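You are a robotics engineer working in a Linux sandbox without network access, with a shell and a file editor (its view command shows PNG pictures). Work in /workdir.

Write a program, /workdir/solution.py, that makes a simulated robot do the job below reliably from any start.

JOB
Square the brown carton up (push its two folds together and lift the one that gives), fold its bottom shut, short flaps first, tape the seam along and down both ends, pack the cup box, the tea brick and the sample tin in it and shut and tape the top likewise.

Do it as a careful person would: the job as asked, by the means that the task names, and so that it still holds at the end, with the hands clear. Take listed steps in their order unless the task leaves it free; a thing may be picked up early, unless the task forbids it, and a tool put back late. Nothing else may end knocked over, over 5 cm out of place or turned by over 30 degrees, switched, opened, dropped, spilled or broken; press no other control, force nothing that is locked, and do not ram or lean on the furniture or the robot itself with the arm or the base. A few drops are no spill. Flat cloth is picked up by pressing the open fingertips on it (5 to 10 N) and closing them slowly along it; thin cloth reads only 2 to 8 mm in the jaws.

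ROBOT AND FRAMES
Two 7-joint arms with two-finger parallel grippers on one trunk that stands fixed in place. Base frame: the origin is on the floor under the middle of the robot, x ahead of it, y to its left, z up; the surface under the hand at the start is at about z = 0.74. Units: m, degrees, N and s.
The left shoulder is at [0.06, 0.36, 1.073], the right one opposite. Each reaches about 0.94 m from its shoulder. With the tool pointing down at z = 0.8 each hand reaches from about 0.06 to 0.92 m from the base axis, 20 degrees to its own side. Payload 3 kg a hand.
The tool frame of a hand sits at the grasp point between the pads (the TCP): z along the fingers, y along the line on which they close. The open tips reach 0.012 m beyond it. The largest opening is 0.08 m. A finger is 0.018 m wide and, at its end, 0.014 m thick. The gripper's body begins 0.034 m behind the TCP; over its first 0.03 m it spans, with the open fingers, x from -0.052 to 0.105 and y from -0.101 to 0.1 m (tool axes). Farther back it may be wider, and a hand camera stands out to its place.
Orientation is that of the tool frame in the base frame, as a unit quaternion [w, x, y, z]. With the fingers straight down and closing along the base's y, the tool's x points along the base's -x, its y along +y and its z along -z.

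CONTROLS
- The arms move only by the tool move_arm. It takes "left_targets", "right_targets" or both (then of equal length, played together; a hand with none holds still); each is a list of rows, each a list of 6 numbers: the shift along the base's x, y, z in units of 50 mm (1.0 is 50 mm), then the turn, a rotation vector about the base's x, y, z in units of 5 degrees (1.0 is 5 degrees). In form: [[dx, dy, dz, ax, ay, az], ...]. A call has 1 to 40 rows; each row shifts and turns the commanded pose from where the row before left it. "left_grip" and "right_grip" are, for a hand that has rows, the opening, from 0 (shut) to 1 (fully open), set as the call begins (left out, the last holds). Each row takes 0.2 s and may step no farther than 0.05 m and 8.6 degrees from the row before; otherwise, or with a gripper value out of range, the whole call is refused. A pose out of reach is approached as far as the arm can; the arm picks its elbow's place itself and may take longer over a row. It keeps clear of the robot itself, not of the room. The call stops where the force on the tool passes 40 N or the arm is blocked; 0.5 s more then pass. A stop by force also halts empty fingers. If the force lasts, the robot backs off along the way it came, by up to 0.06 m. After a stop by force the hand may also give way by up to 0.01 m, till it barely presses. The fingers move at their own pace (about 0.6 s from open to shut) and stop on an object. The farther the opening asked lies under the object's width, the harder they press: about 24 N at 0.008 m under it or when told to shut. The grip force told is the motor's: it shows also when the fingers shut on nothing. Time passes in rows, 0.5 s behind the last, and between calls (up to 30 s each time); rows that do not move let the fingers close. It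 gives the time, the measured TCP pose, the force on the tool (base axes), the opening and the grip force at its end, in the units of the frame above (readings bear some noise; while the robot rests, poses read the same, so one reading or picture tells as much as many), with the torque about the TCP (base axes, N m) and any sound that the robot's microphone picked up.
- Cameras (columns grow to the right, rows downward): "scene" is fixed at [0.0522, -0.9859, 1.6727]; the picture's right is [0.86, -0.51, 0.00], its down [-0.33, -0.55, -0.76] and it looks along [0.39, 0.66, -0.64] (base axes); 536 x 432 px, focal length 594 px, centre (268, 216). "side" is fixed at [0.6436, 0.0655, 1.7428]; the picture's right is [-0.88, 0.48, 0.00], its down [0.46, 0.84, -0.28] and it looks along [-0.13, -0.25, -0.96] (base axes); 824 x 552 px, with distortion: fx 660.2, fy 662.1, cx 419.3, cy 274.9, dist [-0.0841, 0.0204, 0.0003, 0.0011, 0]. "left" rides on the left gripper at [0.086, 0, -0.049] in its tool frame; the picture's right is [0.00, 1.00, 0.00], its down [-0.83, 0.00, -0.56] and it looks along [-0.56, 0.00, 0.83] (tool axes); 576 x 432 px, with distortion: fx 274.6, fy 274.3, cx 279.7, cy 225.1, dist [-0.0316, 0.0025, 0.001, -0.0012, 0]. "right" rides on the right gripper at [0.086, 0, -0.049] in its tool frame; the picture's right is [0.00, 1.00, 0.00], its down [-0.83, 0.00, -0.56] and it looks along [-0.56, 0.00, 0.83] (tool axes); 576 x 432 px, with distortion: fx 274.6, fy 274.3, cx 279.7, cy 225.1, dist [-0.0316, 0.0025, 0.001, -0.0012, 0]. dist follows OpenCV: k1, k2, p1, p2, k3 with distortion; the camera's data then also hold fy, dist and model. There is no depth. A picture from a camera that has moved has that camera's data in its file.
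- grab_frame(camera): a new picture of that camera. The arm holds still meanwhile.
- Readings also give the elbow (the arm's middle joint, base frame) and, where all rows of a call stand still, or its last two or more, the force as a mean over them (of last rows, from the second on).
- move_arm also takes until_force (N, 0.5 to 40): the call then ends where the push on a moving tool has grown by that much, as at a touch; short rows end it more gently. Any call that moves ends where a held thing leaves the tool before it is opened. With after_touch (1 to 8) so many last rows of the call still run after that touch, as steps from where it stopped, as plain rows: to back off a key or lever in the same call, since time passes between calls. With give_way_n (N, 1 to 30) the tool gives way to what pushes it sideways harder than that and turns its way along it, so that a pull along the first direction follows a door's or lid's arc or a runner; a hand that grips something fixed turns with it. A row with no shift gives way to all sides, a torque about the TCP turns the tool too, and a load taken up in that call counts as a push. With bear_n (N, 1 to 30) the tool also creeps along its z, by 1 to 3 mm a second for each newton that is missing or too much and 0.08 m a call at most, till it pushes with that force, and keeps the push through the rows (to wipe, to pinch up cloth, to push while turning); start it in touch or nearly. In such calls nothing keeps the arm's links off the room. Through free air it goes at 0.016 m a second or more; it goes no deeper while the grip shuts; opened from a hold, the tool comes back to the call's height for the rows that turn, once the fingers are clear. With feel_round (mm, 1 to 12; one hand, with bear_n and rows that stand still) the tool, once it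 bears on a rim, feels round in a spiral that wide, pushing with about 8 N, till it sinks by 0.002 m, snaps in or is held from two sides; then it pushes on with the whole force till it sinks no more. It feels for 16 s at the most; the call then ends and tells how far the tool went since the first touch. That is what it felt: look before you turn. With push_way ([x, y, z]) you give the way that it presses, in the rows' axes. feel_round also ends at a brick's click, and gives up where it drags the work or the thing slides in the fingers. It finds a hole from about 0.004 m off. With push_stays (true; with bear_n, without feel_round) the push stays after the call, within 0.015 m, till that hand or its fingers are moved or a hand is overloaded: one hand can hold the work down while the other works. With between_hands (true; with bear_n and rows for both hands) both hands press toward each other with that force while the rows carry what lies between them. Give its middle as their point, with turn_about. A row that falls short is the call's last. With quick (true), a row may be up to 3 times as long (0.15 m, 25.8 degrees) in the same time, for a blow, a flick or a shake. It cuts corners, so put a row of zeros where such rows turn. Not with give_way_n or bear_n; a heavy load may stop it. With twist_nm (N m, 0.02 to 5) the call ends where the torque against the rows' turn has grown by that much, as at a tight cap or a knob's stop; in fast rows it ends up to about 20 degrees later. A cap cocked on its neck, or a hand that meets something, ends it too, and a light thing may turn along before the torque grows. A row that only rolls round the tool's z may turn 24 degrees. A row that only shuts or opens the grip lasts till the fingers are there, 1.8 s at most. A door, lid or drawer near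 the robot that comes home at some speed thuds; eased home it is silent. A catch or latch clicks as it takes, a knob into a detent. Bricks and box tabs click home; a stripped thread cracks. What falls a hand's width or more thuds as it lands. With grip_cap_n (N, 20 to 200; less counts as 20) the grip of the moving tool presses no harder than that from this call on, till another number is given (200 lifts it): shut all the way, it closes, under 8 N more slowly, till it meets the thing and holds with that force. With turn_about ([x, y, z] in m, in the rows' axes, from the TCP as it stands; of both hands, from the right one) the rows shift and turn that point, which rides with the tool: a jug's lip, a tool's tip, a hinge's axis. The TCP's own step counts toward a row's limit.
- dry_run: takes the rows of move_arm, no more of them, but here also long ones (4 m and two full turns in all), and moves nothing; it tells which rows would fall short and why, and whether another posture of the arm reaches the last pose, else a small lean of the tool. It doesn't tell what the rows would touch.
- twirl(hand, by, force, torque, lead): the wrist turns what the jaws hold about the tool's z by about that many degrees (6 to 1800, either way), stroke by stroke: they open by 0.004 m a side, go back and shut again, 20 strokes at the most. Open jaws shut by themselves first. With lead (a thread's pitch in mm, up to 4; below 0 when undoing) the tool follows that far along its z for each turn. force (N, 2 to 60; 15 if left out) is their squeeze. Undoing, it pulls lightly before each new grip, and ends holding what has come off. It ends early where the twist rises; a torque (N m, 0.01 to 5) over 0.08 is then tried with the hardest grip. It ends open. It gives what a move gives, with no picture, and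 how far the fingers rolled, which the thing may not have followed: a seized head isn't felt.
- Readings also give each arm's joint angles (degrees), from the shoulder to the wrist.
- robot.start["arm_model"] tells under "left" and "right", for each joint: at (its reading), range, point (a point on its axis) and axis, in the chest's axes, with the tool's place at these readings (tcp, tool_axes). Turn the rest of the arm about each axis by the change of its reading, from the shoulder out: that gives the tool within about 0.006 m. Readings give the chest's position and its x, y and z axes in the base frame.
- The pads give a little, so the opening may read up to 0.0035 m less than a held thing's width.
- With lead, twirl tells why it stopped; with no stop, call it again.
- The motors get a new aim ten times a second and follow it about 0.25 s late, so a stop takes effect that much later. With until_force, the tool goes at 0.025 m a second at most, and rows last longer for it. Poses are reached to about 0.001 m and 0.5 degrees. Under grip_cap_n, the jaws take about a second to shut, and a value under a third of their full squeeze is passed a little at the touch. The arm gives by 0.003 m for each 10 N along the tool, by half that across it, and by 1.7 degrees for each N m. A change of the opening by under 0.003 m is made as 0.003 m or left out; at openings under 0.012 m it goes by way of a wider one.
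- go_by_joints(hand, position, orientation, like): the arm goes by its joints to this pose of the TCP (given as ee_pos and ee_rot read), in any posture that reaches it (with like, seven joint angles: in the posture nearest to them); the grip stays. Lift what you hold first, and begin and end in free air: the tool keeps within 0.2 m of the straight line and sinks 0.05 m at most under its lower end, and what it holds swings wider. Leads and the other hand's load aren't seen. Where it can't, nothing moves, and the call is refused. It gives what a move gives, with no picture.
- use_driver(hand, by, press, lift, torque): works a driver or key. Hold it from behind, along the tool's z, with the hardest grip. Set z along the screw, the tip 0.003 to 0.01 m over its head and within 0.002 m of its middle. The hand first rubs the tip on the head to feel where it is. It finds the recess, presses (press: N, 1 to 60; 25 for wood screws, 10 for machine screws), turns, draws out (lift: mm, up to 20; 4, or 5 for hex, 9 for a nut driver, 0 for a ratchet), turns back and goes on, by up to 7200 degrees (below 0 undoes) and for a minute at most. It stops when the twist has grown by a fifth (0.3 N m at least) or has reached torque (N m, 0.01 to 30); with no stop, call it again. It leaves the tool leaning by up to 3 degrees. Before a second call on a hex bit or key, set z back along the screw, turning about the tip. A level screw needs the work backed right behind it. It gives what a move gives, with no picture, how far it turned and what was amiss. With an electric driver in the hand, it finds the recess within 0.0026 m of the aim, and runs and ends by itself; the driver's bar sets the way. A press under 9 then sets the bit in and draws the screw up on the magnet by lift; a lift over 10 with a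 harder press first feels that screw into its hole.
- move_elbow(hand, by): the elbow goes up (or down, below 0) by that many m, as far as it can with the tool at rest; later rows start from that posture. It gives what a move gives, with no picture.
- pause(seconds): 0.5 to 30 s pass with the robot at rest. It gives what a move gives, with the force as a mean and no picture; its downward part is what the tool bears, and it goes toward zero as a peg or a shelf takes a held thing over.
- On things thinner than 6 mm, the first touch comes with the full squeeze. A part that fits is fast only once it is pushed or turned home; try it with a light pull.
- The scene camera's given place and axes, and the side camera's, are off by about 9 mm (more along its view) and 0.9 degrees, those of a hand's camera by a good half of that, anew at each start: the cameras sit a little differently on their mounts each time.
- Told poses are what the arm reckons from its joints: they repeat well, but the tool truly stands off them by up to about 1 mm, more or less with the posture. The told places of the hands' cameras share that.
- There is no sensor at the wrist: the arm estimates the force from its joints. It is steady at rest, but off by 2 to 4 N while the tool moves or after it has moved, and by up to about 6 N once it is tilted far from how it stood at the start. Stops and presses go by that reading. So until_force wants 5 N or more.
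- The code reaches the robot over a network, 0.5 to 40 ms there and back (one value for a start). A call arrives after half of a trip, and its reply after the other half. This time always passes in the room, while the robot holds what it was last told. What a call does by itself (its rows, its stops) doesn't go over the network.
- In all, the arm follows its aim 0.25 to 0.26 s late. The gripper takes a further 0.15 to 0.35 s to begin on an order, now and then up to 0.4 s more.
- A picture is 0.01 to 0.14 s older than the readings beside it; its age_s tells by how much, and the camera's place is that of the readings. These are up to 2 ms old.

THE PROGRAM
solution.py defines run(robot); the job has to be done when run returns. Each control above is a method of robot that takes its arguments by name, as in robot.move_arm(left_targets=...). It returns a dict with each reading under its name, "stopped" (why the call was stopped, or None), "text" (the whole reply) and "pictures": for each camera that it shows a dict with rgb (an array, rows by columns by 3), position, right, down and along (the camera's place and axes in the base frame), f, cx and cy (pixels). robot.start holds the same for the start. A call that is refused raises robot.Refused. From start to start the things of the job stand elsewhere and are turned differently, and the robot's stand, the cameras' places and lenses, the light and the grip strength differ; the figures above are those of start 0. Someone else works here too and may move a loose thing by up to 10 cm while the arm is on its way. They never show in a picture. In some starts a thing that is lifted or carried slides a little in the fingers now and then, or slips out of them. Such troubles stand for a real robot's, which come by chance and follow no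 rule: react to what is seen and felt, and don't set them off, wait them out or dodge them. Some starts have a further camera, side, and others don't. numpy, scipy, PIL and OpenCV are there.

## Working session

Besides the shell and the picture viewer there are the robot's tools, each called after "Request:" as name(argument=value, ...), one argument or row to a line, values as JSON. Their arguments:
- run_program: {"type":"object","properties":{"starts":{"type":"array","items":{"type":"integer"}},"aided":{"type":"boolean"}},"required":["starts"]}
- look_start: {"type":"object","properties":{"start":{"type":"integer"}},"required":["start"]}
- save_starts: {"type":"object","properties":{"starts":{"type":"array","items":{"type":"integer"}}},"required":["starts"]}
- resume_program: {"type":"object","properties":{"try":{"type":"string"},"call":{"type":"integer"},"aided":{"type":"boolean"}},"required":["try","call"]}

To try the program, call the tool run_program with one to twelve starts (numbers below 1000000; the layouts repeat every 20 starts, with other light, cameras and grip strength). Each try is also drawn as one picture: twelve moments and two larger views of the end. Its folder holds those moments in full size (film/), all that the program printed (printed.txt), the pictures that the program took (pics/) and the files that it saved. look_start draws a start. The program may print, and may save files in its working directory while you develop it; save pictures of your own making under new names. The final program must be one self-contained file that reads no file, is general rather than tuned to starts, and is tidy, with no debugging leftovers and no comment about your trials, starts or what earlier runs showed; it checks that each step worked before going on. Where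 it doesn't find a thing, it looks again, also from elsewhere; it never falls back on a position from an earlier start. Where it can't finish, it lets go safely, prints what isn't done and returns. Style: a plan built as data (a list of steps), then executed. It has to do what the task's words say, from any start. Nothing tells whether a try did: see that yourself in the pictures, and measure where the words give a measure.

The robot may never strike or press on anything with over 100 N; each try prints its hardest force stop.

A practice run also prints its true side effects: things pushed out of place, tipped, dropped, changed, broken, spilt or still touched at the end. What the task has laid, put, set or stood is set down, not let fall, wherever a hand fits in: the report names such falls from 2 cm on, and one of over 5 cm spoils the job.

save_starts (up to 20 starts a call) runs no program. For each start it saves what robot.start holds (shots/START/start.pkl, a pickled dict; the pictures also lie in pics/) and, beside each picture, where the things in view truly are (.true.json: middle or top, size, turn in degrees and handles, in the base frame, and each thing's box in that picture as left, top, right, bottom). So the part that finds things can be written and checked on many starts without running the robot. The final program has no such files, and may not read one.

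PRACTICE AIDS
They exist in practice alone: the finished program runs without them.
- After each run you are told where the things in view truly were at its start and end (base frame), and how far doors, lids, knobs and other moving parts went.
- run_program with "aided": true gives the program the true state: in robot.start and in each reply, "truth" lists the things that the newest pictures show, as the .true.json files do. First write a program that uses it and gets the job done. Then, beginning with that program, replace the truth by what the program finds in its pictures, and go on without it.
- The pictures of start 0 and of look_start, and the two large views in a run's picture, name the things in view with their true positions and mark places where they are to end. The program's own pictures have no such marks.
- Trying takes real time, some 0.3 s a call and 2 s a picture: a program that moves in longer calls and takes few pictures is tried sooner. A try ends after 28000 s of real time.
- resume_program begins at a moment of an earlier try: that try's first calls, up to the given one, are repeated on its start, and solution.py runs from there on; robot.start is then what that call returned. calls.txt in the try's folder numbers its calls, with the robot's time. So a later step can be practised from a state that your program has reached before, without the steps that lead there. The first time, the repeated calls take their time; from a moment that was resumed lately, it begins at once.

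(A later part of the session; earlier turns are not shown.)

View /workdir/tmp/t.png

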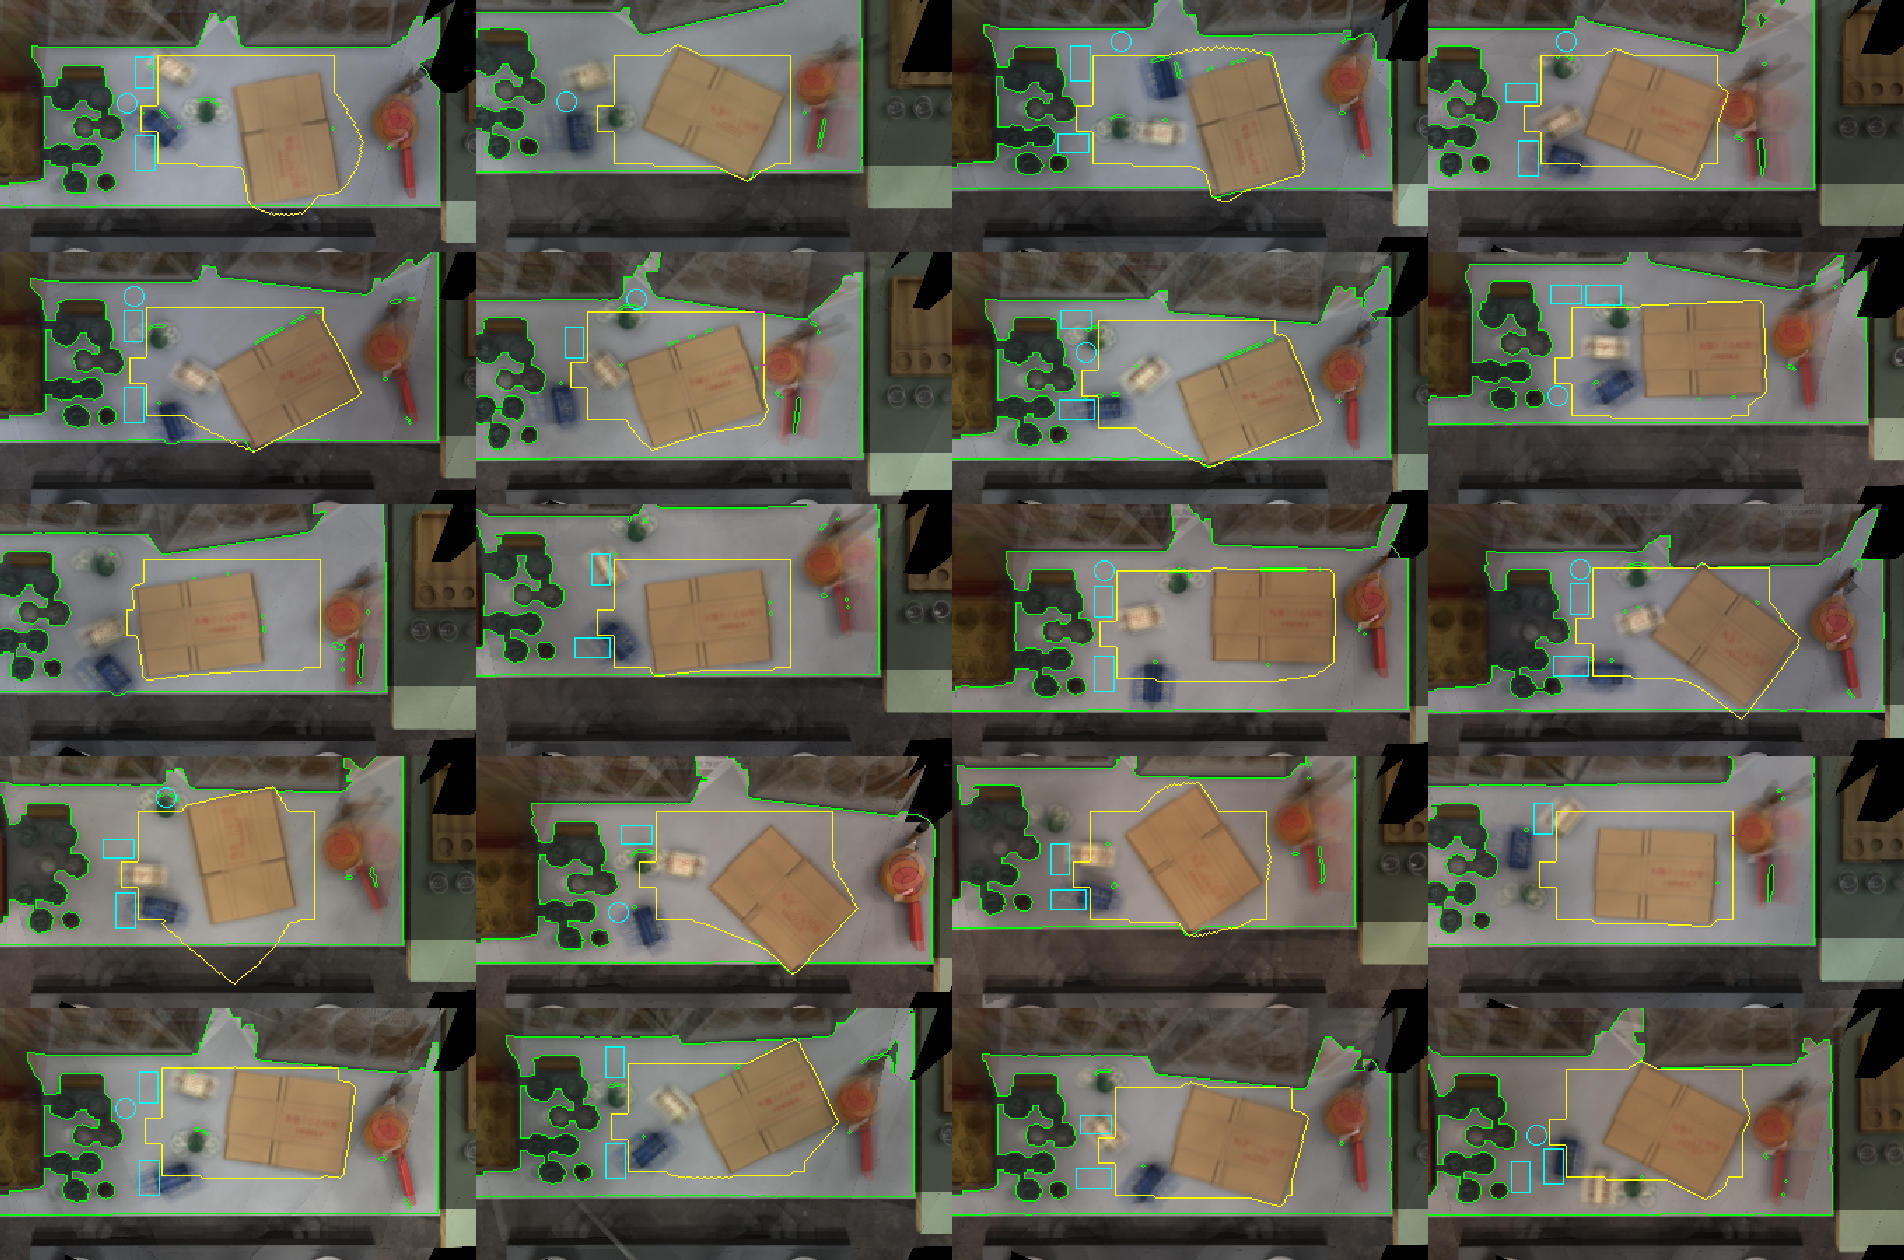

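```bash
cd /workdir; wc -l src/*.py; cat mk.sh; cat src/a_geom.py src/b_arms.py
```

```text
   73 src/a_geom.py
  108 src/b_arms.py
  169 src/c_view.py
  253 src/d_find.py
  136 src/e_layout.py
  518 src/f_steps.py
   64 src/g_main.py
 1321 total
#!/bin/bash
cd /workdir; cat "$@" > solution.py; python3 -m py_compile solution.py
"""Erects, packs and tapes a carton with two arms.

The job is a list of steps (PLAN, at the end of the file). Each step looks at what it is about to
touch, acts, and looks again to see that it worked. Lengths are in m, angles in degrees, forces in N.
"""
import itertools
from dataclasses import dataclass, field, replace

import cv2
import numpy as np
from scipy import ndimage, optimize
from scipy.spatial.transform import Rotation

# ------------------------------------------------------------------------------------ geometry

X, Y, Z = np.eye(3)
HANDS = ('left', 'right')
SIDE = {'left': 1, 'right': -1}
TABLE = 0.74


def vec(*values):
    return np.array(values, float)


def sin(degrees):
    return np.sin(np.radians(degrees))


def cos(degrees):
    return np.cos(np.radians(degrees))


def unit(v):
    return np.asarray(v, float) / np.linalg.norm(v)


def heading(yaw):
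    return vec(cos(yaw), sin(yaw), 0)


def yaw_of(v):
    return float(np.degrees(np.arctan2(v[1], v[0])))


def wrap(angle, period=360):
    return (angle + period / 2) % period - period / 2


def turn(axis, degrees):
    return Rotation.from_rotvec(unit(axis) * np.radians(degrees)).as_matrix()


def at_height(p, z):
    return vec(p[0], p[1], z)


def tool(fingers, camera):
    """Orientation of a hand whose fingers point along `fingers`, with its camera toward `camera`."""
    z = unit(fingers)
    x = unit(camera - z * (camera @ z))
    return np.column_stack([x, np.cross(z, x), z])


def leaning(outward, lean):
    """Orientation of a hand that leans from the vertical toward `outward`, camera on that side."""
    return tool(-(outward * sin(lean) + Z * cos(lean)), outward)


class Failed(Exception):
    """A step could not be done."""


# ---------------------------------------------------------------------------------------- arms


class Slipped(Failed):
    """What a hand held has left it."""


class Arms:
    """Moves the hands through poses (place, rotation matrix) and keeps the latest readings."""

    def __init__(self, robot):
        self.robot = robot
        self.reply = robot.start
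        self.aim = {hand: self.pose(hand) for hand in HANDS}
        self.sounds = []

    def pose(self, hand):
        w, *xyz = self.reply[hand + '_ee_rot']
        return vec(*self.reply[hand + '_ee_pos']), Rotation.from_quat([*xyz, w]).as_matrix()

    def force(self, hand):
        return vec(*self.reply[hand + '_wrist_force'])

    def opening(self, hand):
        return self.reply[hand + '_grip_width']

    def note(self, reply):
        self.reply = reply
        self.sounds.append(str(reply.get('heard') or ''))

    def rows(self, paths, step, swing):
        """The rows for move_arm that lead each hand through its poses, in step with the other."""
        rows = {hand: [] for hand in paths}
        for poses in zip(*paths.values()):
            legs = {}
            for hand, (place, rot) in zip(paths, poses):
                last_place, last_rot = self.aim[hand]
                legs[hand] = place - last_place, Rotation.from_matrix(rot @ last_rot.T).as_rotvec(degrees=True)
                self.aim[hand] = place, rot
            count = max(max(np.linalg.norm(shift) / step, np.linalg.norm(spin) / swing) for shift, spin in legs.values())
            count = max(1, int(np.ceil(count - 1e-6)))
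            for hand, (shift, spin) in legs.items():
                rows[hand] += [(np.r_[shift / 0.05, spin / 5] / count).tolist()] * count
        return rows

    def move(self, paths, grip=None, step=0.04, swing=7.5, **options):
        """Moves along `paths` ({hand: poses}). Tells whether the move ended at a touch that was asked for."""
        rows = self.rows(paths, step, swing)
        if grip is not None:
            options.update({hand + '_grip': float(np.clip(grip / 0.08, 0, 1)) for hand in paths})
        for first in range(0, max(map(len, rows.values())), 40):
            self.note(self.robot.move_arm(**{hand + '_targets': part[first:first + 40] for hand, part in rows.items()},
                                          **options))
            if self.reply['stopped']:
                break
        stopped = self.reply['stopped'] or ''
        astray = []
        for hand in paths:
            (place, rot), (aim_place, aim_rot) = self.pose(hand), self.aim[hand]
            off = np.linalg.norm(place - aim_place) + 0.1 * Rotation.from_matrix(rot @ aim_rot.T).magnitude()
            if stopped or 'bear_n' in options:
                self.aim[hand] = place, rot
            elif off > 0.008 + np.linalg.norm(self.force(hand)) / 1500:
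                self.aim[hand] = place, rot
                astray.append(hand)
        if 'left the' in stopped:
            raise Slipped(stopped)
        if astray or (stopped and 'until_force' not in options):
            raise Failed(stopped or f'the {astray[0]} hand fell short of its aim')
        return bool(stopped)

    def both(self, pose_of, waypoints, **options):
        """Moves both hands; pose_of(side, *waypoint) is a hand's pose, with side 1 left and -1 right."""
        return self.move({hand: [pose_of(SIDE[hand], *point) for point in waypoints] for hand in HANDS}, **options)

    def go(self, hand, place, rot=None, **options):
        return self.move({hand: [(place, self.aim[hand][1] if rot is None else rot)]}, **options)

    def shift(self, hand, offset, **options):
        return self.go(hand, self.aim[hand][0] + offset, **options)

    def grip(self, hand, opening, **options):
        self.move({hand: [self.aim[hand]] * 3}, grip=opening, **options)

    def bear(self, hand, force, way, rows=16):
        """Lets the hand creep along `way` till it presses with that force."""
        self.move({hand: [self.aim[hand]] * rows}, bear_n=force, push_way=way.tolist())

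    def wait(self, seconds):
        self.note(self.robot.pause(seconds=seconds))

    def relax(self, hand):
        """Brings the elbow back upright, if it has wandered, with the hand staying where it is."""
        joints = self.reply[hand + '_joint angles']
        if abs(joints[2]) < 15 and abs(joints[4]) < 45:
            return
        place, rot = self.aim[hand]
        x, y, z, w = Rotation.from_matrix(rot).as_quat().tolist()
        swing = -SIDE[hand] * yaw_of(place - vec(0.06, 0.36 * SIDE[hand], 0))
        roll = wrap(swing + SIDE[hand] * yaw_of(-rot[:, 0]) + 45) - 45
        try:
            self.note(self.robot.go_by_joints(hand=hand, position=place.tolist(), orientation=[w, x, y, z],
                                              like=[swing, 5, 0, 105, 0, 65, roll]))
        except self.robot.Refused:
            return
        self.aim[hand] = self.pose(hand)
```

```bash
cd /workdir; cat src/f_steps.py
```

```text
# ------------------------------------------------------------------------------------- looking

OUTER = (LENGTH + CARD, WIDTH + CARD)
HIGH, LOW = 0.182, 0.113            # the long flaps' hinges: standing on the top flaps, and on the bottom

# Views of the table for the left hand, mirrored for the right: eye, target, the picture's down.
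SURVEY = [((0.33, 0.42, 1.25), (0.52, 0.38, TABLE), (1, 0, 0)),
          ((0.32, 0.24, 1.20), (0.55, 0.15, TABLE), (1, 0, 0)),
          ((0.50, 0.48, 1.20), (0.55, 0.22, TABLE), (0, -1, 0)),
          ((0.64, 0.36, 1.22), (0.52, 0.25, TABLE), (-1, -1, 0))]


@dataclass
class Job:
    """The arms, and all that has been found out so far."""
    arms: Arms
    optics: dict = field(default_factory=dict)      # hand: mounting error, the table's grey
    things: dict = field(default_factory=dict)      # name: the thing as last seen or moved
    table: Table = None
    layout: Layout = None
    gun_rest: Thing = None

    @property
    def carton(self):
        return self.things['carton']

    def picture(self, hand):
        return View(self.arms.robot.grab_frame(camera=hand)['pictures'][hand], self.arms.opening(hand))

    def look(self, hand):
        return self.picture(hand).develop(*self.optics[hand])


def survey_pose(side, eye, target, down):
    return aim_camera(*(vec(*v) * (1, side, 1) for v in (eye, target, down)))


def survey(job):
    """Calibrates the hand cameras, finds the five things and maps the table."""
    views = {hand: [] for hand in HANDS}
    for viewpoint in SURVEY:
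        job.arms.both(survey_pose, [viewpoint], grip=0.08)
        for hand in HANDS:
            views[hand].append(job.picture(hand))
    for hand in HANDS:
        job.optics[hand] = mounting_error(views[hand]), table_grey(views[hand])
    views = [view.develop(*job.optics[hand]) for hand in HANDS for view in views[hand]]
    wanted = {'carton': [flat_carton()], 'tape gun': [gun()], **{n: [good(n, size)] for n, size in GOODS.items()}}
    for name, variants in wanted.items():
        found = locate(views, variants, near(vec(0.5, -0.1), 0.75))
        if found is None or found.quality < 0.55:
            raise Failed(f'the {name} was not found')
        job.things[name] = found
    job.things['carton'] = printed_end_first(views, job.carton)
    job.table = Table(bare_table(views, list(job.things.values())))
    job.layout = lay_out(job.table, job.things)


def stand_by(job, nudge=0.0):
    """Puts the open hands high to the left and right of the carton, their cameras on it."""
    middle = vec(np.clip(job.carton.x, 0.4, 0.6), np.clip(job.carton.y, -0.2, 0.12), 0.83)

    def pose(side):
        return aim_camera(middle + vec(0.03 + nudge, side * 0.28, 0.39), middle, -Y * side)

    job.arms.both(pose, [()], grip=0.08)
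    for hand in HANDS:
        job.arms.relax(hand)


def see_carton(job, *variants):
    """Finds the carton, in one of these shapes, around the place where it is expected."""
    for nudge in (0, -0.12, 0.08):
        stand_by(job, nudge)
        views = [job.look(hand) for hand in HANDS]
        found = locate(views, variants, near(job.carton.place, 0.16))
        if found is not None and found.quality > 0.6:
            found.yaw = job.carton.yaw + wrap(found.yaw - job.carton.yaw, found.period)
            job.things['carton'] = found
            return views
    raise Failed('the carton is not as it should be')


def expect_carton(job, place, yaw):
    job.things['carton'] = job.carton.moved(place, yaw)


# ------------------------------------------------------------------------------------- the goods


def see_thing(job, name, hand, variants, hover):
    """Brings the hand over the thing till it is seen to lie where the hand waits for it.

    hover(thing) gives the hand's pose a little above the grip."""
    arms = job.arms
    for _ in range(5):
        last = job.things[name]
        place, rot = hover(last)
        if np.linalg.norm(arms.aim[hand][0] - place) > 0.04:
            arms.go(hand, at_height(place, max(place[2] + 0.06, min(arms.aim[hand][0][2], 1.0))), rot)
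        arms.go(hand, place, rot, grip=0.08)
        found = locate([job.look(hand)], [last], near(last.place, 0.12))
        if found is None or found.quality < 0.65:
            arms.go(hand, at_height(place, 1.0))
            search(job, name, hand, variants)
            continue
        job.things[name] = found
        if np.linalg.norm(found.place - last.place) < 0.012:
            return found
    raise Failed(f'the {name} could not be made out')


def search(job, name, hand, variants):
    """Looks for a thing from above, and then from other places, till it is found."""
    last, side = job.things[name].place, SIDE[hand]
    views = []
    for offset in ((-0.1, 0.08), (0.02, 0.2), (-0.15, 0.2), (-0.12, -0.05)):
        eye = vec(max(last[0] + offset[0], 0.32), side * np.clip(side * last[1] + offset[1], 0.2, 0.6), 1.17)
        job.arms.go(hand, *aim_camera(eye, last, X - Y * side), grip=0.08)
        views.append(job.look(hand))
        found = locate(views, variants, near(last, 0.45)) if len(views) > 1 else None
        if found is not None and found.quality > 0.6:
            job.things[name] = found
            return
    raise Failed(f'the {name} was not found')


def ways_to_lie(name):
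    sizes = {(max(a, b), min(a, b), c) for a, b, c in itertools.permutations(GOODS[name])}
    return [good(name, size) for size in sorted(sizes, key=lambda size: size != GOODS[name])]


def take_good(job, name, depth, prefer=90):
    """Grips one of the goods `depth` below its top and lifts it. Returns the hand's turn against it."""
    arms = job.arms

    def grip_pose(thing):
        height = thing.size[2]
        place = thing.place + Z * max(height + 0.012 - depth, 0.018)
        round_ = name == 'sample tin' and thing.size[0] == thing.size[1]
        yaws = range(-180, 180, 15) if round_ else [thing.yaw, thing.yaw + 180]
        yaw = min(yaws, key=lambda yaw: abs(wrap(yaw - prefer)) / 90
                  + 300 * job.table.clash(place, leaning(heading(yaw), 0), job.things, but=name))
        return place, leaning(heading(yaw), 0)

    def hover(thing):
        place, rot = grip_pose(thing)
        return at_height(place, TABLE + max(thing.size[2], 0.044) + 0.045), rot

    thing = see_thing(job, name, 'left', ways_to_lie(name), hover)
    arms.go('left', *hover(thing), grip=thing.size[1] + 0.018)
    arms.go('left', *grip_pose(thing), step=0.015)
    arms.grip('left', 0, grip_cap_n=200)
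    if abs(arms.opening('left') - thing.size[1]) > 0.007:
        raise Failed(f'the {name} is not in the fingers')
    held = arms.aim['left']
    arms.shift('left', Z * 0.06, step=0.015)
    return held


def let_go(arms, hand):
    arms.grip(hand, arms.opening(hand) + 0.012)


def park_goods(job):
    """Sets aside those of the goods that lie where the carton or the hands have to go."""
    arms = job.arms
    while job.layout.parking:
        name, (spot, yaw) = next(iter(job.layout.parking.items()))
        place, rot = take_good(job, name, 0.028)
        thing = job.things[name]
        spin = turn(Z, wrap(yaw - yaw_of(rot[:, 0]) + 90, 180) - 90) if name != 'sample tin' else np.eye(3)
        spin = turn(Z, 90 + wrap(yaw - 90, 180) - yaw_of(rot[:, 0])) if name != 'sample tin' else np.eye(3)
        target = at_height(spot, place[2])
        arms.go('left', target + Z * 0.06, spin @ rot, step=0.025)
        arms.go('left', target + Z * 0.001, step=0.015)
        let_go(arms, 'left')
        arms.go('left', at_height(target, 0.9))
        job.things[name] = thing.moved(spot, thing.yaw + yaw_of(spin[:, 0]))
        del job.layout.parking[name]


def pack(job, name, along, camera):
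    """Lowers a thing into the box as far as the hand goes, `along` from the middle, and lets go."""
    arms, u = job.arms, heading(job.carton.yaw)
    take_good(job, name, 0.016 if camera == 90 else 0.012)

    def pose(along, z, camera):
        return at_height(job.carton.place + u * along, z), leaning(heading(job.carton.yaw + camera), 0)

    entry = along if camera != 0 else along + 0.018
    askew = camera if camera != 90 else 140
    arms.go('left', at_height(arms.aim['left'][0], 0.985), step=0.025)
    arms.move({'left': [(arms.aim['left'][0], leaning(Y, 0)), pose(entry, 0.985, askew), pose(entry, 0.87, askew)]},
              step=0.025)
    arms.move({'left': [pose(along, 0.862, camera), pose(along, 0.822, camera)]}, step=0.01, swing=4)
    let_go(arms, 'left')
    arms.move({'left': [pose(along, 0.862, camera), pose(entry, 0.87, camera), pose(entry, 1.02, camera)]}, step=0.025)
    del job.things[name]


# ------------------------------------------------------------------------------------ the carton


def lay_ready(job):
    """Drags the flat carton under the fingertips to where it is squared, its folds to the left and right."""
    arms = job.arms
    for _ in range(4):
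        job.things['carton'] = printed_end_first(see_carton(job, flat_carton()), job.carton)
        flat, goal = job.carton, job.layout.flat
        if np.linalg.norm(flat.place - goal.place) < 0.015 and abs(wrap(flat.yaw - goal.yaw)) < 4:
            return
        way, _ = job.table.drag_way(flat, goal, job.things)
        way = [pose for pose in way if abs(pose[2] - flat.yaw) < 130]
        flip = min((0, 180), key=lambda flip: abs(wrap((flat.yaw + way[-1][2]) / 2 + flip + 125)))

        def pose(x, y, yaw, z):
            return vec(x, y, z) + heading(yaw) * 0.03, leaning(heading(yaw + flip), 0)

        arms.move({'right': [pose(*way[0], 0.9), pose(*way[0], TABLE + 0.033)]})
        if not arms.go('right', *pose(*way[0], TABLE + 0.012), step=0.002, until_force=6):
            raise Failed('the carton was not felt')
        pressed = arms.aim['right'][0][2] - 0.002
        arms.move({'right': [pose(*point, pressed) for point in way]}, step=0.012, swing=3)
        arms.shift('right', Z * 0.08)
        expect_carton(job, way[-1][:2], way[-1][2])
    raise Failed('the carton does not follow the hand')


# The fold that gives: angle of the side wall, slack for both hands, the pusher's lean, a drop of its grip.
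RISING = [(8, 0, 0, 0), (15, 0.005, 0, 0), (25, 0.004, 0, 0.008), (35, 0.002, 10, 0),
          (45, 0.001, 25, 0), (55, 0, 35, 0), (62, 0, 40, 0), (68, 0, 40, 0)]


def square_up(job):
    """Pushes the two folds together, lifts the one that gives, and bends it past square so that it stays."""
    arms, flat = job.arms, job.carton
    u = heading(flat.yaw)

    def point(along, height):
        return flat.place + u * along + Z * height

    def pusher(lean):
        return leaning(u, -lean)

    def tip(lean):
        return pusher(lean) @ vec(-0.009, 0, 0.004)

    blocker = leaning(-u, 6)
    arms.move({'left': [(point(-0.19, 0.2), blocker), (point(-0.186, 0.03), blocker)],
               'right': [(point(0.195, 0.2), pusher(0)), (point(0.188, 0.035), pusher(0))]}, grip=0.048)
    arms.go('left', point(-0.186, 0), step=0.002, until_force=6)
    arms.go('right', point(0.188, 0.02), step=0.005)
    if not arms.go('right', point(0.15, 0.02), step=0.003, until_force=8):
        raise Failed('the fold was not felt')
    left, right = arms.aim['left'][0] + u * 0.012, arms.aim['right'][0] - u * 0.012
    arms.move({'left': [(left, blocker)], 'right': [(right, pusher(0))]}, step=0.004)
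    fold, last = right + tip(0), 2
    for angle, slack, lean, drop in RISING:
        fold = fold + 0.14 * (u * (cos(angle) - cos(last)) + Z * (sin(angle) - sin(last))) + u * slack - Z * drop
        left, last = left - u * slack, angle
        arms.move({'left': [(left, blocker)], 'right': [(fold - tip(lean), pusher(lean))]}, step=0.008, swing=5)
    right = arms.aim['right'][0] + Z * 0.003
    arms.go('left', left - u * 0.008, step=0.003)
    for k in range(1, 5):
        arms.move({'left': [(left - u * 0.008 * (k + 1) + Z * 0.005 * k, blocker)],
                   'right': [(right - u * 0.012 * k, pusher(40))]}, step=0.004)
    arms.move({'left': [(left - u * 0.08 + Z * 0.05, blocker), (left - u * 0.2 + Z * 0.3, blocker)]})
    for _ in range(9):
        arms.shift('right', -u * 0.012, step=0.003, bear_n=15, push_way=[0, 0, -1])
    arms.shift('right', u * 0.075 + Z * 0.04, step=0.006)
    arms.shift('right', u * 0.02 + Z * 0.08)
    expect_carton(job, point(-0.09, 0), flat.yaw + 90)
    see_carton(job, *(lying_tube(angle) for angle in (87, 60, 30)))
    if abs(job.carton.joints[0] - 90) > 10:
        raise Failed('the carton has not stayed square')


def roll(job, way, half, heights, grasp, result, lean=42):
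    """Clamps the carton between the hands and gives it a quarter turn, its top away from the robot or toward it.

    `half` is half its width, `heights` its middle's before and after, `grasp` the point held (ahead, up)."""
    arms, start, goal = job.arms, job.carton, job.layout.work
    wrist = turn(Y, -12 if way > 0 else 78) @ Z

    def pose(side, gap, angle=0, lift=0.0):
        share = angle / 90
        spin = turn(Z, start.yaw * (1 - share)) @ turn(Y, way * angle)
        middle = start.place + (goal - start.place) * share
        middle[2] += heights[0] * cos(angle) + heights[1] * sin(angle) + lift
        return (middle + spin @ vec(grasp[0], side * (half + 0.014 + gap), grasp[1]),
                spin @ tool(-(Y * side * sin(lean) + wrist * cos(lean)), Y * side))

    arms.both(pose, [(0.07, 0, 0.17), (0.03, 0, 0.05), (0.02, 0)], grip=0.04)
    arms.both(pose, [(-0.004, 0)], step=0.005)
    arms.both(pose, [(-0.004, angle, 0.012) for angle in range(0, 91, 6)])
    arms.both(pose, [(-0.004, 90, -0.001)], step=0.004)
    arms.both(pose, [(0.02, 90)], step=0.01)
    arms.both(pose, [(0.05, 90, 0.16)])
    expect_carton(job, goal, -90 if half > 0.1 else 0)
    see_carton(job, result)


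def flap_poses(job, out, reach, hinge):
    """Poses for hands at two opposite flaps, the left one's toward `out`, from (inward, up, lean) at the hinge."""
    def pose(side, inward, up, lean):
        return job.carton.place + out * side * (reach - inward) + Z * (hinge + up), leaning(out * side, lean)
    return pose


def fold_short_bottom(job):
    """Folds the short flaps from both sides, far past level, so that they come to rest level."""
    arms = job.arms
    pose = flap_poses(job, -heading(job.carton.yaw), LENGTH / 2, HIGH - 0.004)
    arms.both(pose, [(-0.04, 0.13, 55), (-0.03, 0.055, 55)], grip=0.032)
    arms.both(pose, [(-0.01, 0.055, 55), (0.005, 0.052, 55), (0.018, 0.042, 55), (0.022, 0.03, 55),
                     (0.02, 0.018, 50)], step=0.008)
    arms.both(pose, [(0.016, 0.006, 42), (0.009, -0.004, 29)], step=0.004)
    arms.wait(12)
    arms.both(pose, [(0.01, 0.04, 40), (-0.03, 0.15, 30)])
    see_carton(job, box(*OUTER, HIGH, long=0))


def swing_round(job):
    """Takes the box by its near long flap and slides it round, so that its seam points away from the robot."""
    arms, start, goal = job.arms, job.carton, job.layout.work

    def pose(share, lift):
        yaw = start.yaw * (1 - share)
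        flap = start.place + (goal - start.place) * share + heading(yaw - 90) * WIDTH / 2
        return flap + Z * (HIGH + 0.053 + lift), leaning(heading(yaw), 0)

    arms.move({'right': [pose(0, 0.08), pose(0, 0)]}, grip=0.032)
    arms.grip('right', 0)
    if not 0.001 < arms.opening('right') < 0.008:
        raise Failed('the flap is not in the fingers')
    arms.move({'right': [pose(share, 0.002) for share in np.linspace(0, 1, 13)] + [pose(1, 0)]})
    arms.grip('right', 0.032)
    arms.go('right', *pose(1, 0.08))
    expect_carton(job, goal, 0)
    see_carton(job, box(*OUTER, HIGH, long=0))


def fold_long(job, hinge, start):
    """Folds both long flaps down from the angle `start` at which they stand, and holds them a while."""
    arms = job.arms
    pose = flap_poses(job, heading(job.carton.yaw + 90), WIDTH / 2, hinge)

    def behind(angle):
        radius = 0.045 - 0.003 * max(angle, 0) / 90
        return (radius * sin(angle) - 0.017 * cos(angle), radius * cos(angle) + 0.017 * sin(angle),
                np.interp(angle, (-45, 15), (62, 45)))

    if start < 0:
        arms.both(pose, [(-0.12, 0.16, 55), (-0.095, 0.014, 62)], grip=0.032)
    else:
        arms.both(pose, [(-0.05, 0.12, 45), (-0.03, 0.05, 45)], grip=0.032)
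    arms.both(pose, [behind(angle) for angle in range(start, 31, 15)], step=0.008)
    arms.both(pose, [behind(angle) for angle in (45, 60, 75, 85, 90)], step=0.008)
    arms.wait(12)
    arms.both(pose, [(0.02, 0.07, 45)], step=0.01)
    arms.both(pose, [(-0.05, 0.16, 35)])
    see_carton(job, box(*OUTER, hinge, long=45))


def twist(job, spot, yaw, result, height):
    """Clamps the box by its long walls and sets it at one of the layout's spots, turned to `yaw`."""
    arms, start, goal = job.arms, job.carton, getattr(job.layout, spot)

    def pose(side, gap, share=0.0, lift=0.0):
        out = heading(start.yaw + (yaw - start.yaw) * share + 90 * side)
        middle = start.place + (goal - start.place) * share + Z * (height - 0.03 + lift)
        return middle + out * (OUTER[1] / 2 + 0.013 + gap), leaning(out, 22)

    arms.both(pose, [(0.05, 0, 0.17), (0.025, 0, 0.06), (0.02, 0)], grip=0.056)
    arms.both(pose, [(-0.004, 0)], step=0.005)
    arms.both(pose, [(-0.004, share, 0.004) for share in np.linspace(0, 1, 8)] + [(-0.004, 1)], step=0.02)
    arms.both(pose, [(0.02, 1)], step=0.01)
    arms.both(pose, [(0.04, 1, 0.17)])
    expect_carton(job, goal, yaw)
    see_carton(job, result)


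def splay(job):
    """Bends the long top flaps outward, to make room for the hand."""
    arms = job.arms
    pose = flap_poses(job, heading(job.carton.yaw + 90), WIDTH / 2, LOW)
    arms.both(pose, [(-0.03, 0.18, 25), (0.026, 0.11, 25)], grip=0.032)
    arms.both(pose, [(0.026, 0.053, 25)], step=0.02)
    arms.both(pose, [(-0.02, 0.053, 25), (-0.04, 0.042, 25), (-0.05, 0.025, 25), (-0.05, 0.008, 25)], step=0.01)
    arms.wait(6)
    arms.both(pose, [(-0.05, 0.09, 25), (-0.08, 0.18, 25)])
    see_carton(job, box(*OUTER, LOW, short=0, long=-55))


def fold_short_top(job):
    """Folds the short flaps with one hand at the far end and one at the near end, far past level."""
    arms = job.arms
    see_carton(job, box(*OUTER, LOW, short=0, long=-55))
    out = heading(job.carton.yaw) * (1 if job.carton.y > 0 else -1)
    pose = flap_poses(job, out, LENGTH / 2, LOW - 0.004)

    def aside(side, up):
        place, rot = pose(side, -0.04, up, 12)
        return place + Y * side * 0.17, rot

    arms.both(aside, [(0.25,)], grip=0.032)
    arms.both(pose, [(-0.03, 0.17, 12), (-0.028, 0.056, 12)])
    arms.both(pose, [(0, 0.056, 12), (0.018, 0.052, 12), (0.03, 0.038, 12), (0.034, 0.016, 12)], step=0.008)
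    arms.both(pose, [(0.03, 0, 12), (0.026, -0.011, 12), (0.024, -0.014, 12)], step=0.004)
    arms.wait(12)
    arms.both(pose, [(0.025, 0.04, 12), (-0.02, 0.17, 12)])
    arms.both(aside, [(0.25,)])
    see_carton(job, box(*OUTER, LOW, long=-55))


# -------------------------------------------------------------------------------------- taping

GUN_GRIP = vec(-0.187, 0.034, 0)
HAND_ON_GUN = turn(Y, 15) @ leaning(-X, 0)


def hand_for_gun(roller, rot):
    return roller + rot @ GUN_GRIP, rot @ HAND_ON_GUN


def take_gun(job):
    arms = job.arms

    def pose(thing, lift=0.06):
        return hand_for_gun(thing.place + Z * (0.029 + lift), turn(Z, thing.yaw))

    thing = see_thing(job, 'tape gun', 'right', [gun()], pose)
    job.gun_rest = job.gun_rest or thing
    arms.go('right', *pose(thing), grip=0.048)
    arms.go('right', *pose(thing, 0), step=0.02)
    arms.grip('right', 0, grip_cap_n=200)
    arms.wait(0.5)
    if not 0.017 < arms.opening('right') < 0.026:
        raise Failed('the tape gun is not in the fingers')
    arms.go('right', *pose(thing, 0.06), step=0.015)
    arms.go('right', *pose(thing, 0.16), step=0.025)


def put_gun_back(job):
    arms, rest = job.arms, job.gun_rest

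    def pose(lift):
        return hand_for_gun(rest.place + Z * (0.029 + lift), turn(Z, rest.yaw))

    arms.move({'right': [pose(0.18), pose(0.02)]}, step=0.03)
    arms.go('right', *pose(-0.012), step=0.002, until_force=5)
    arms.grip('right', 0.048)
    arms.go('right', *pose(0.2))
    job.things['tape gun'] = rest


def tape(job, height):
    """Rolls tape up the far end, along the seam and down the near end, while the left hand holds the flaps down."""
    arms, yaw = job.arms, job.carton.yaw
    u, w = heading(yaw), heading(yaw + 90)

    def point(along, up, across=0.0):
        return job.carton.place + u * along + w * across + Z * (height + 0.002 + up)

    def gun_at(along, up, pitch, across=0.0):
        return hand_for_gun(point(along, up, across), turn(Z, yaw) @ turn(Y, pitch) @ turn(X, 90))

    def roller(pose):
        offset = pose[0] - pose[1] @ HAND_ON_GUN.T @ GUN_GRIP - point(0, 0)
        return offset @ u, offset[2]

    def steer(*waypoints, step=0.006, **options):
        arms.move({'right': [gun_at(*waypoint) for waypoint in waypoints]}, step=step, **options)

    def hold_flaps(along, up, opening):
        arms.move({'left': [(point(along, 0.16), leaning(u, 0)), (point(along, 0.075), leaning(u, 0))]}, grip=0.076)
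        arms.go('left', point(along, 0.035), step=0.01)
        arms.go('left', point(along, up), step=0.006, grip=opening)

    take_gun(job)
    steer((0.1, 0.12, 40, -0.22), step=0.04)
    hold_flaps(-0.065, 0.007, 0.048)
    steer((0.14, 0.08, 90), (0.14, 0.05, 118), (0.127, -0.05, 118), step=0.03)
    steer((0.119, -0.06, 118))
    arms.bear('right', 8, -u)
    along, up = roller(arms.aim['right'])
    steer((along, up + 0.057, 118), bear_n=8, push_way=(-u).tolist())
    along, _ = roller(arms.aim['right'])
    steer((along, 0.01, 115), (along - 0.002, 0.02, 105), (0.1, 0.02, 90))
    arms.bear('right', 6, -Z, 18)
    slid = roller(arms.pose('right'))[1] - 0.0112

    def on_top(along, pitch):
        give = 0.0045 * (0.15 + 1.04 * cos(pitch) ** 2)
        return along - slid * cos(pitch), 0.011 + slid * sin(pitch) - give, pitch

    steer(on_top(0.083, 90))
    arms.move({'left': [(point(-0.065, 0.06), leaning(u, 0)), (point(-0.03, 0.15, 0.2), leaning(u, 0)),
                        (point(0.07, 0.17, 0.2), leaning(u, 0))]})
    steer(*(on_top(*stop) for stop in ((0.068, 77), (0.053, 65), (0.035, 53), (0.015, 42), (-0.025, 35),
                                       (-0.065, 28), (-0.098, 22))))
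    arms.go('left', point(0.07, 0.06), grip=0.068)
    arms.go('left', point(0.07, 0.003), step=0.01)
    steer(on_top(-0.112, 20), (-0.12 - slid, 0.002, 20), (-0.12 - slid, -0.004, 20))
    arms.bear('right', 6, u, 14)
    along, _ = roller(arms.aim['right'])
    steer((along, -0.06 + slid * sin(20), 20), bear_n=6, push_way=u.tolist())
    along, up = roller(arms.pose('right'))
    steer((along - 0.004, up - 0.01, 25), (along - 0.006, up - 0.02, 35), (along - 0.012, up - 0.02, 42),
          (-0.15, -0.078, 42))
    steer((-0.15, 0.05, 45), step=0.04)
    arms.move({'right': [gun_at(-0.1, 0.12, 40, -0.25)]})
    arms.go('left', point(0.07, 0.17))
    put_gun_back(job)
    see_carton(job, box(*OUTER, height + 0.002))
```

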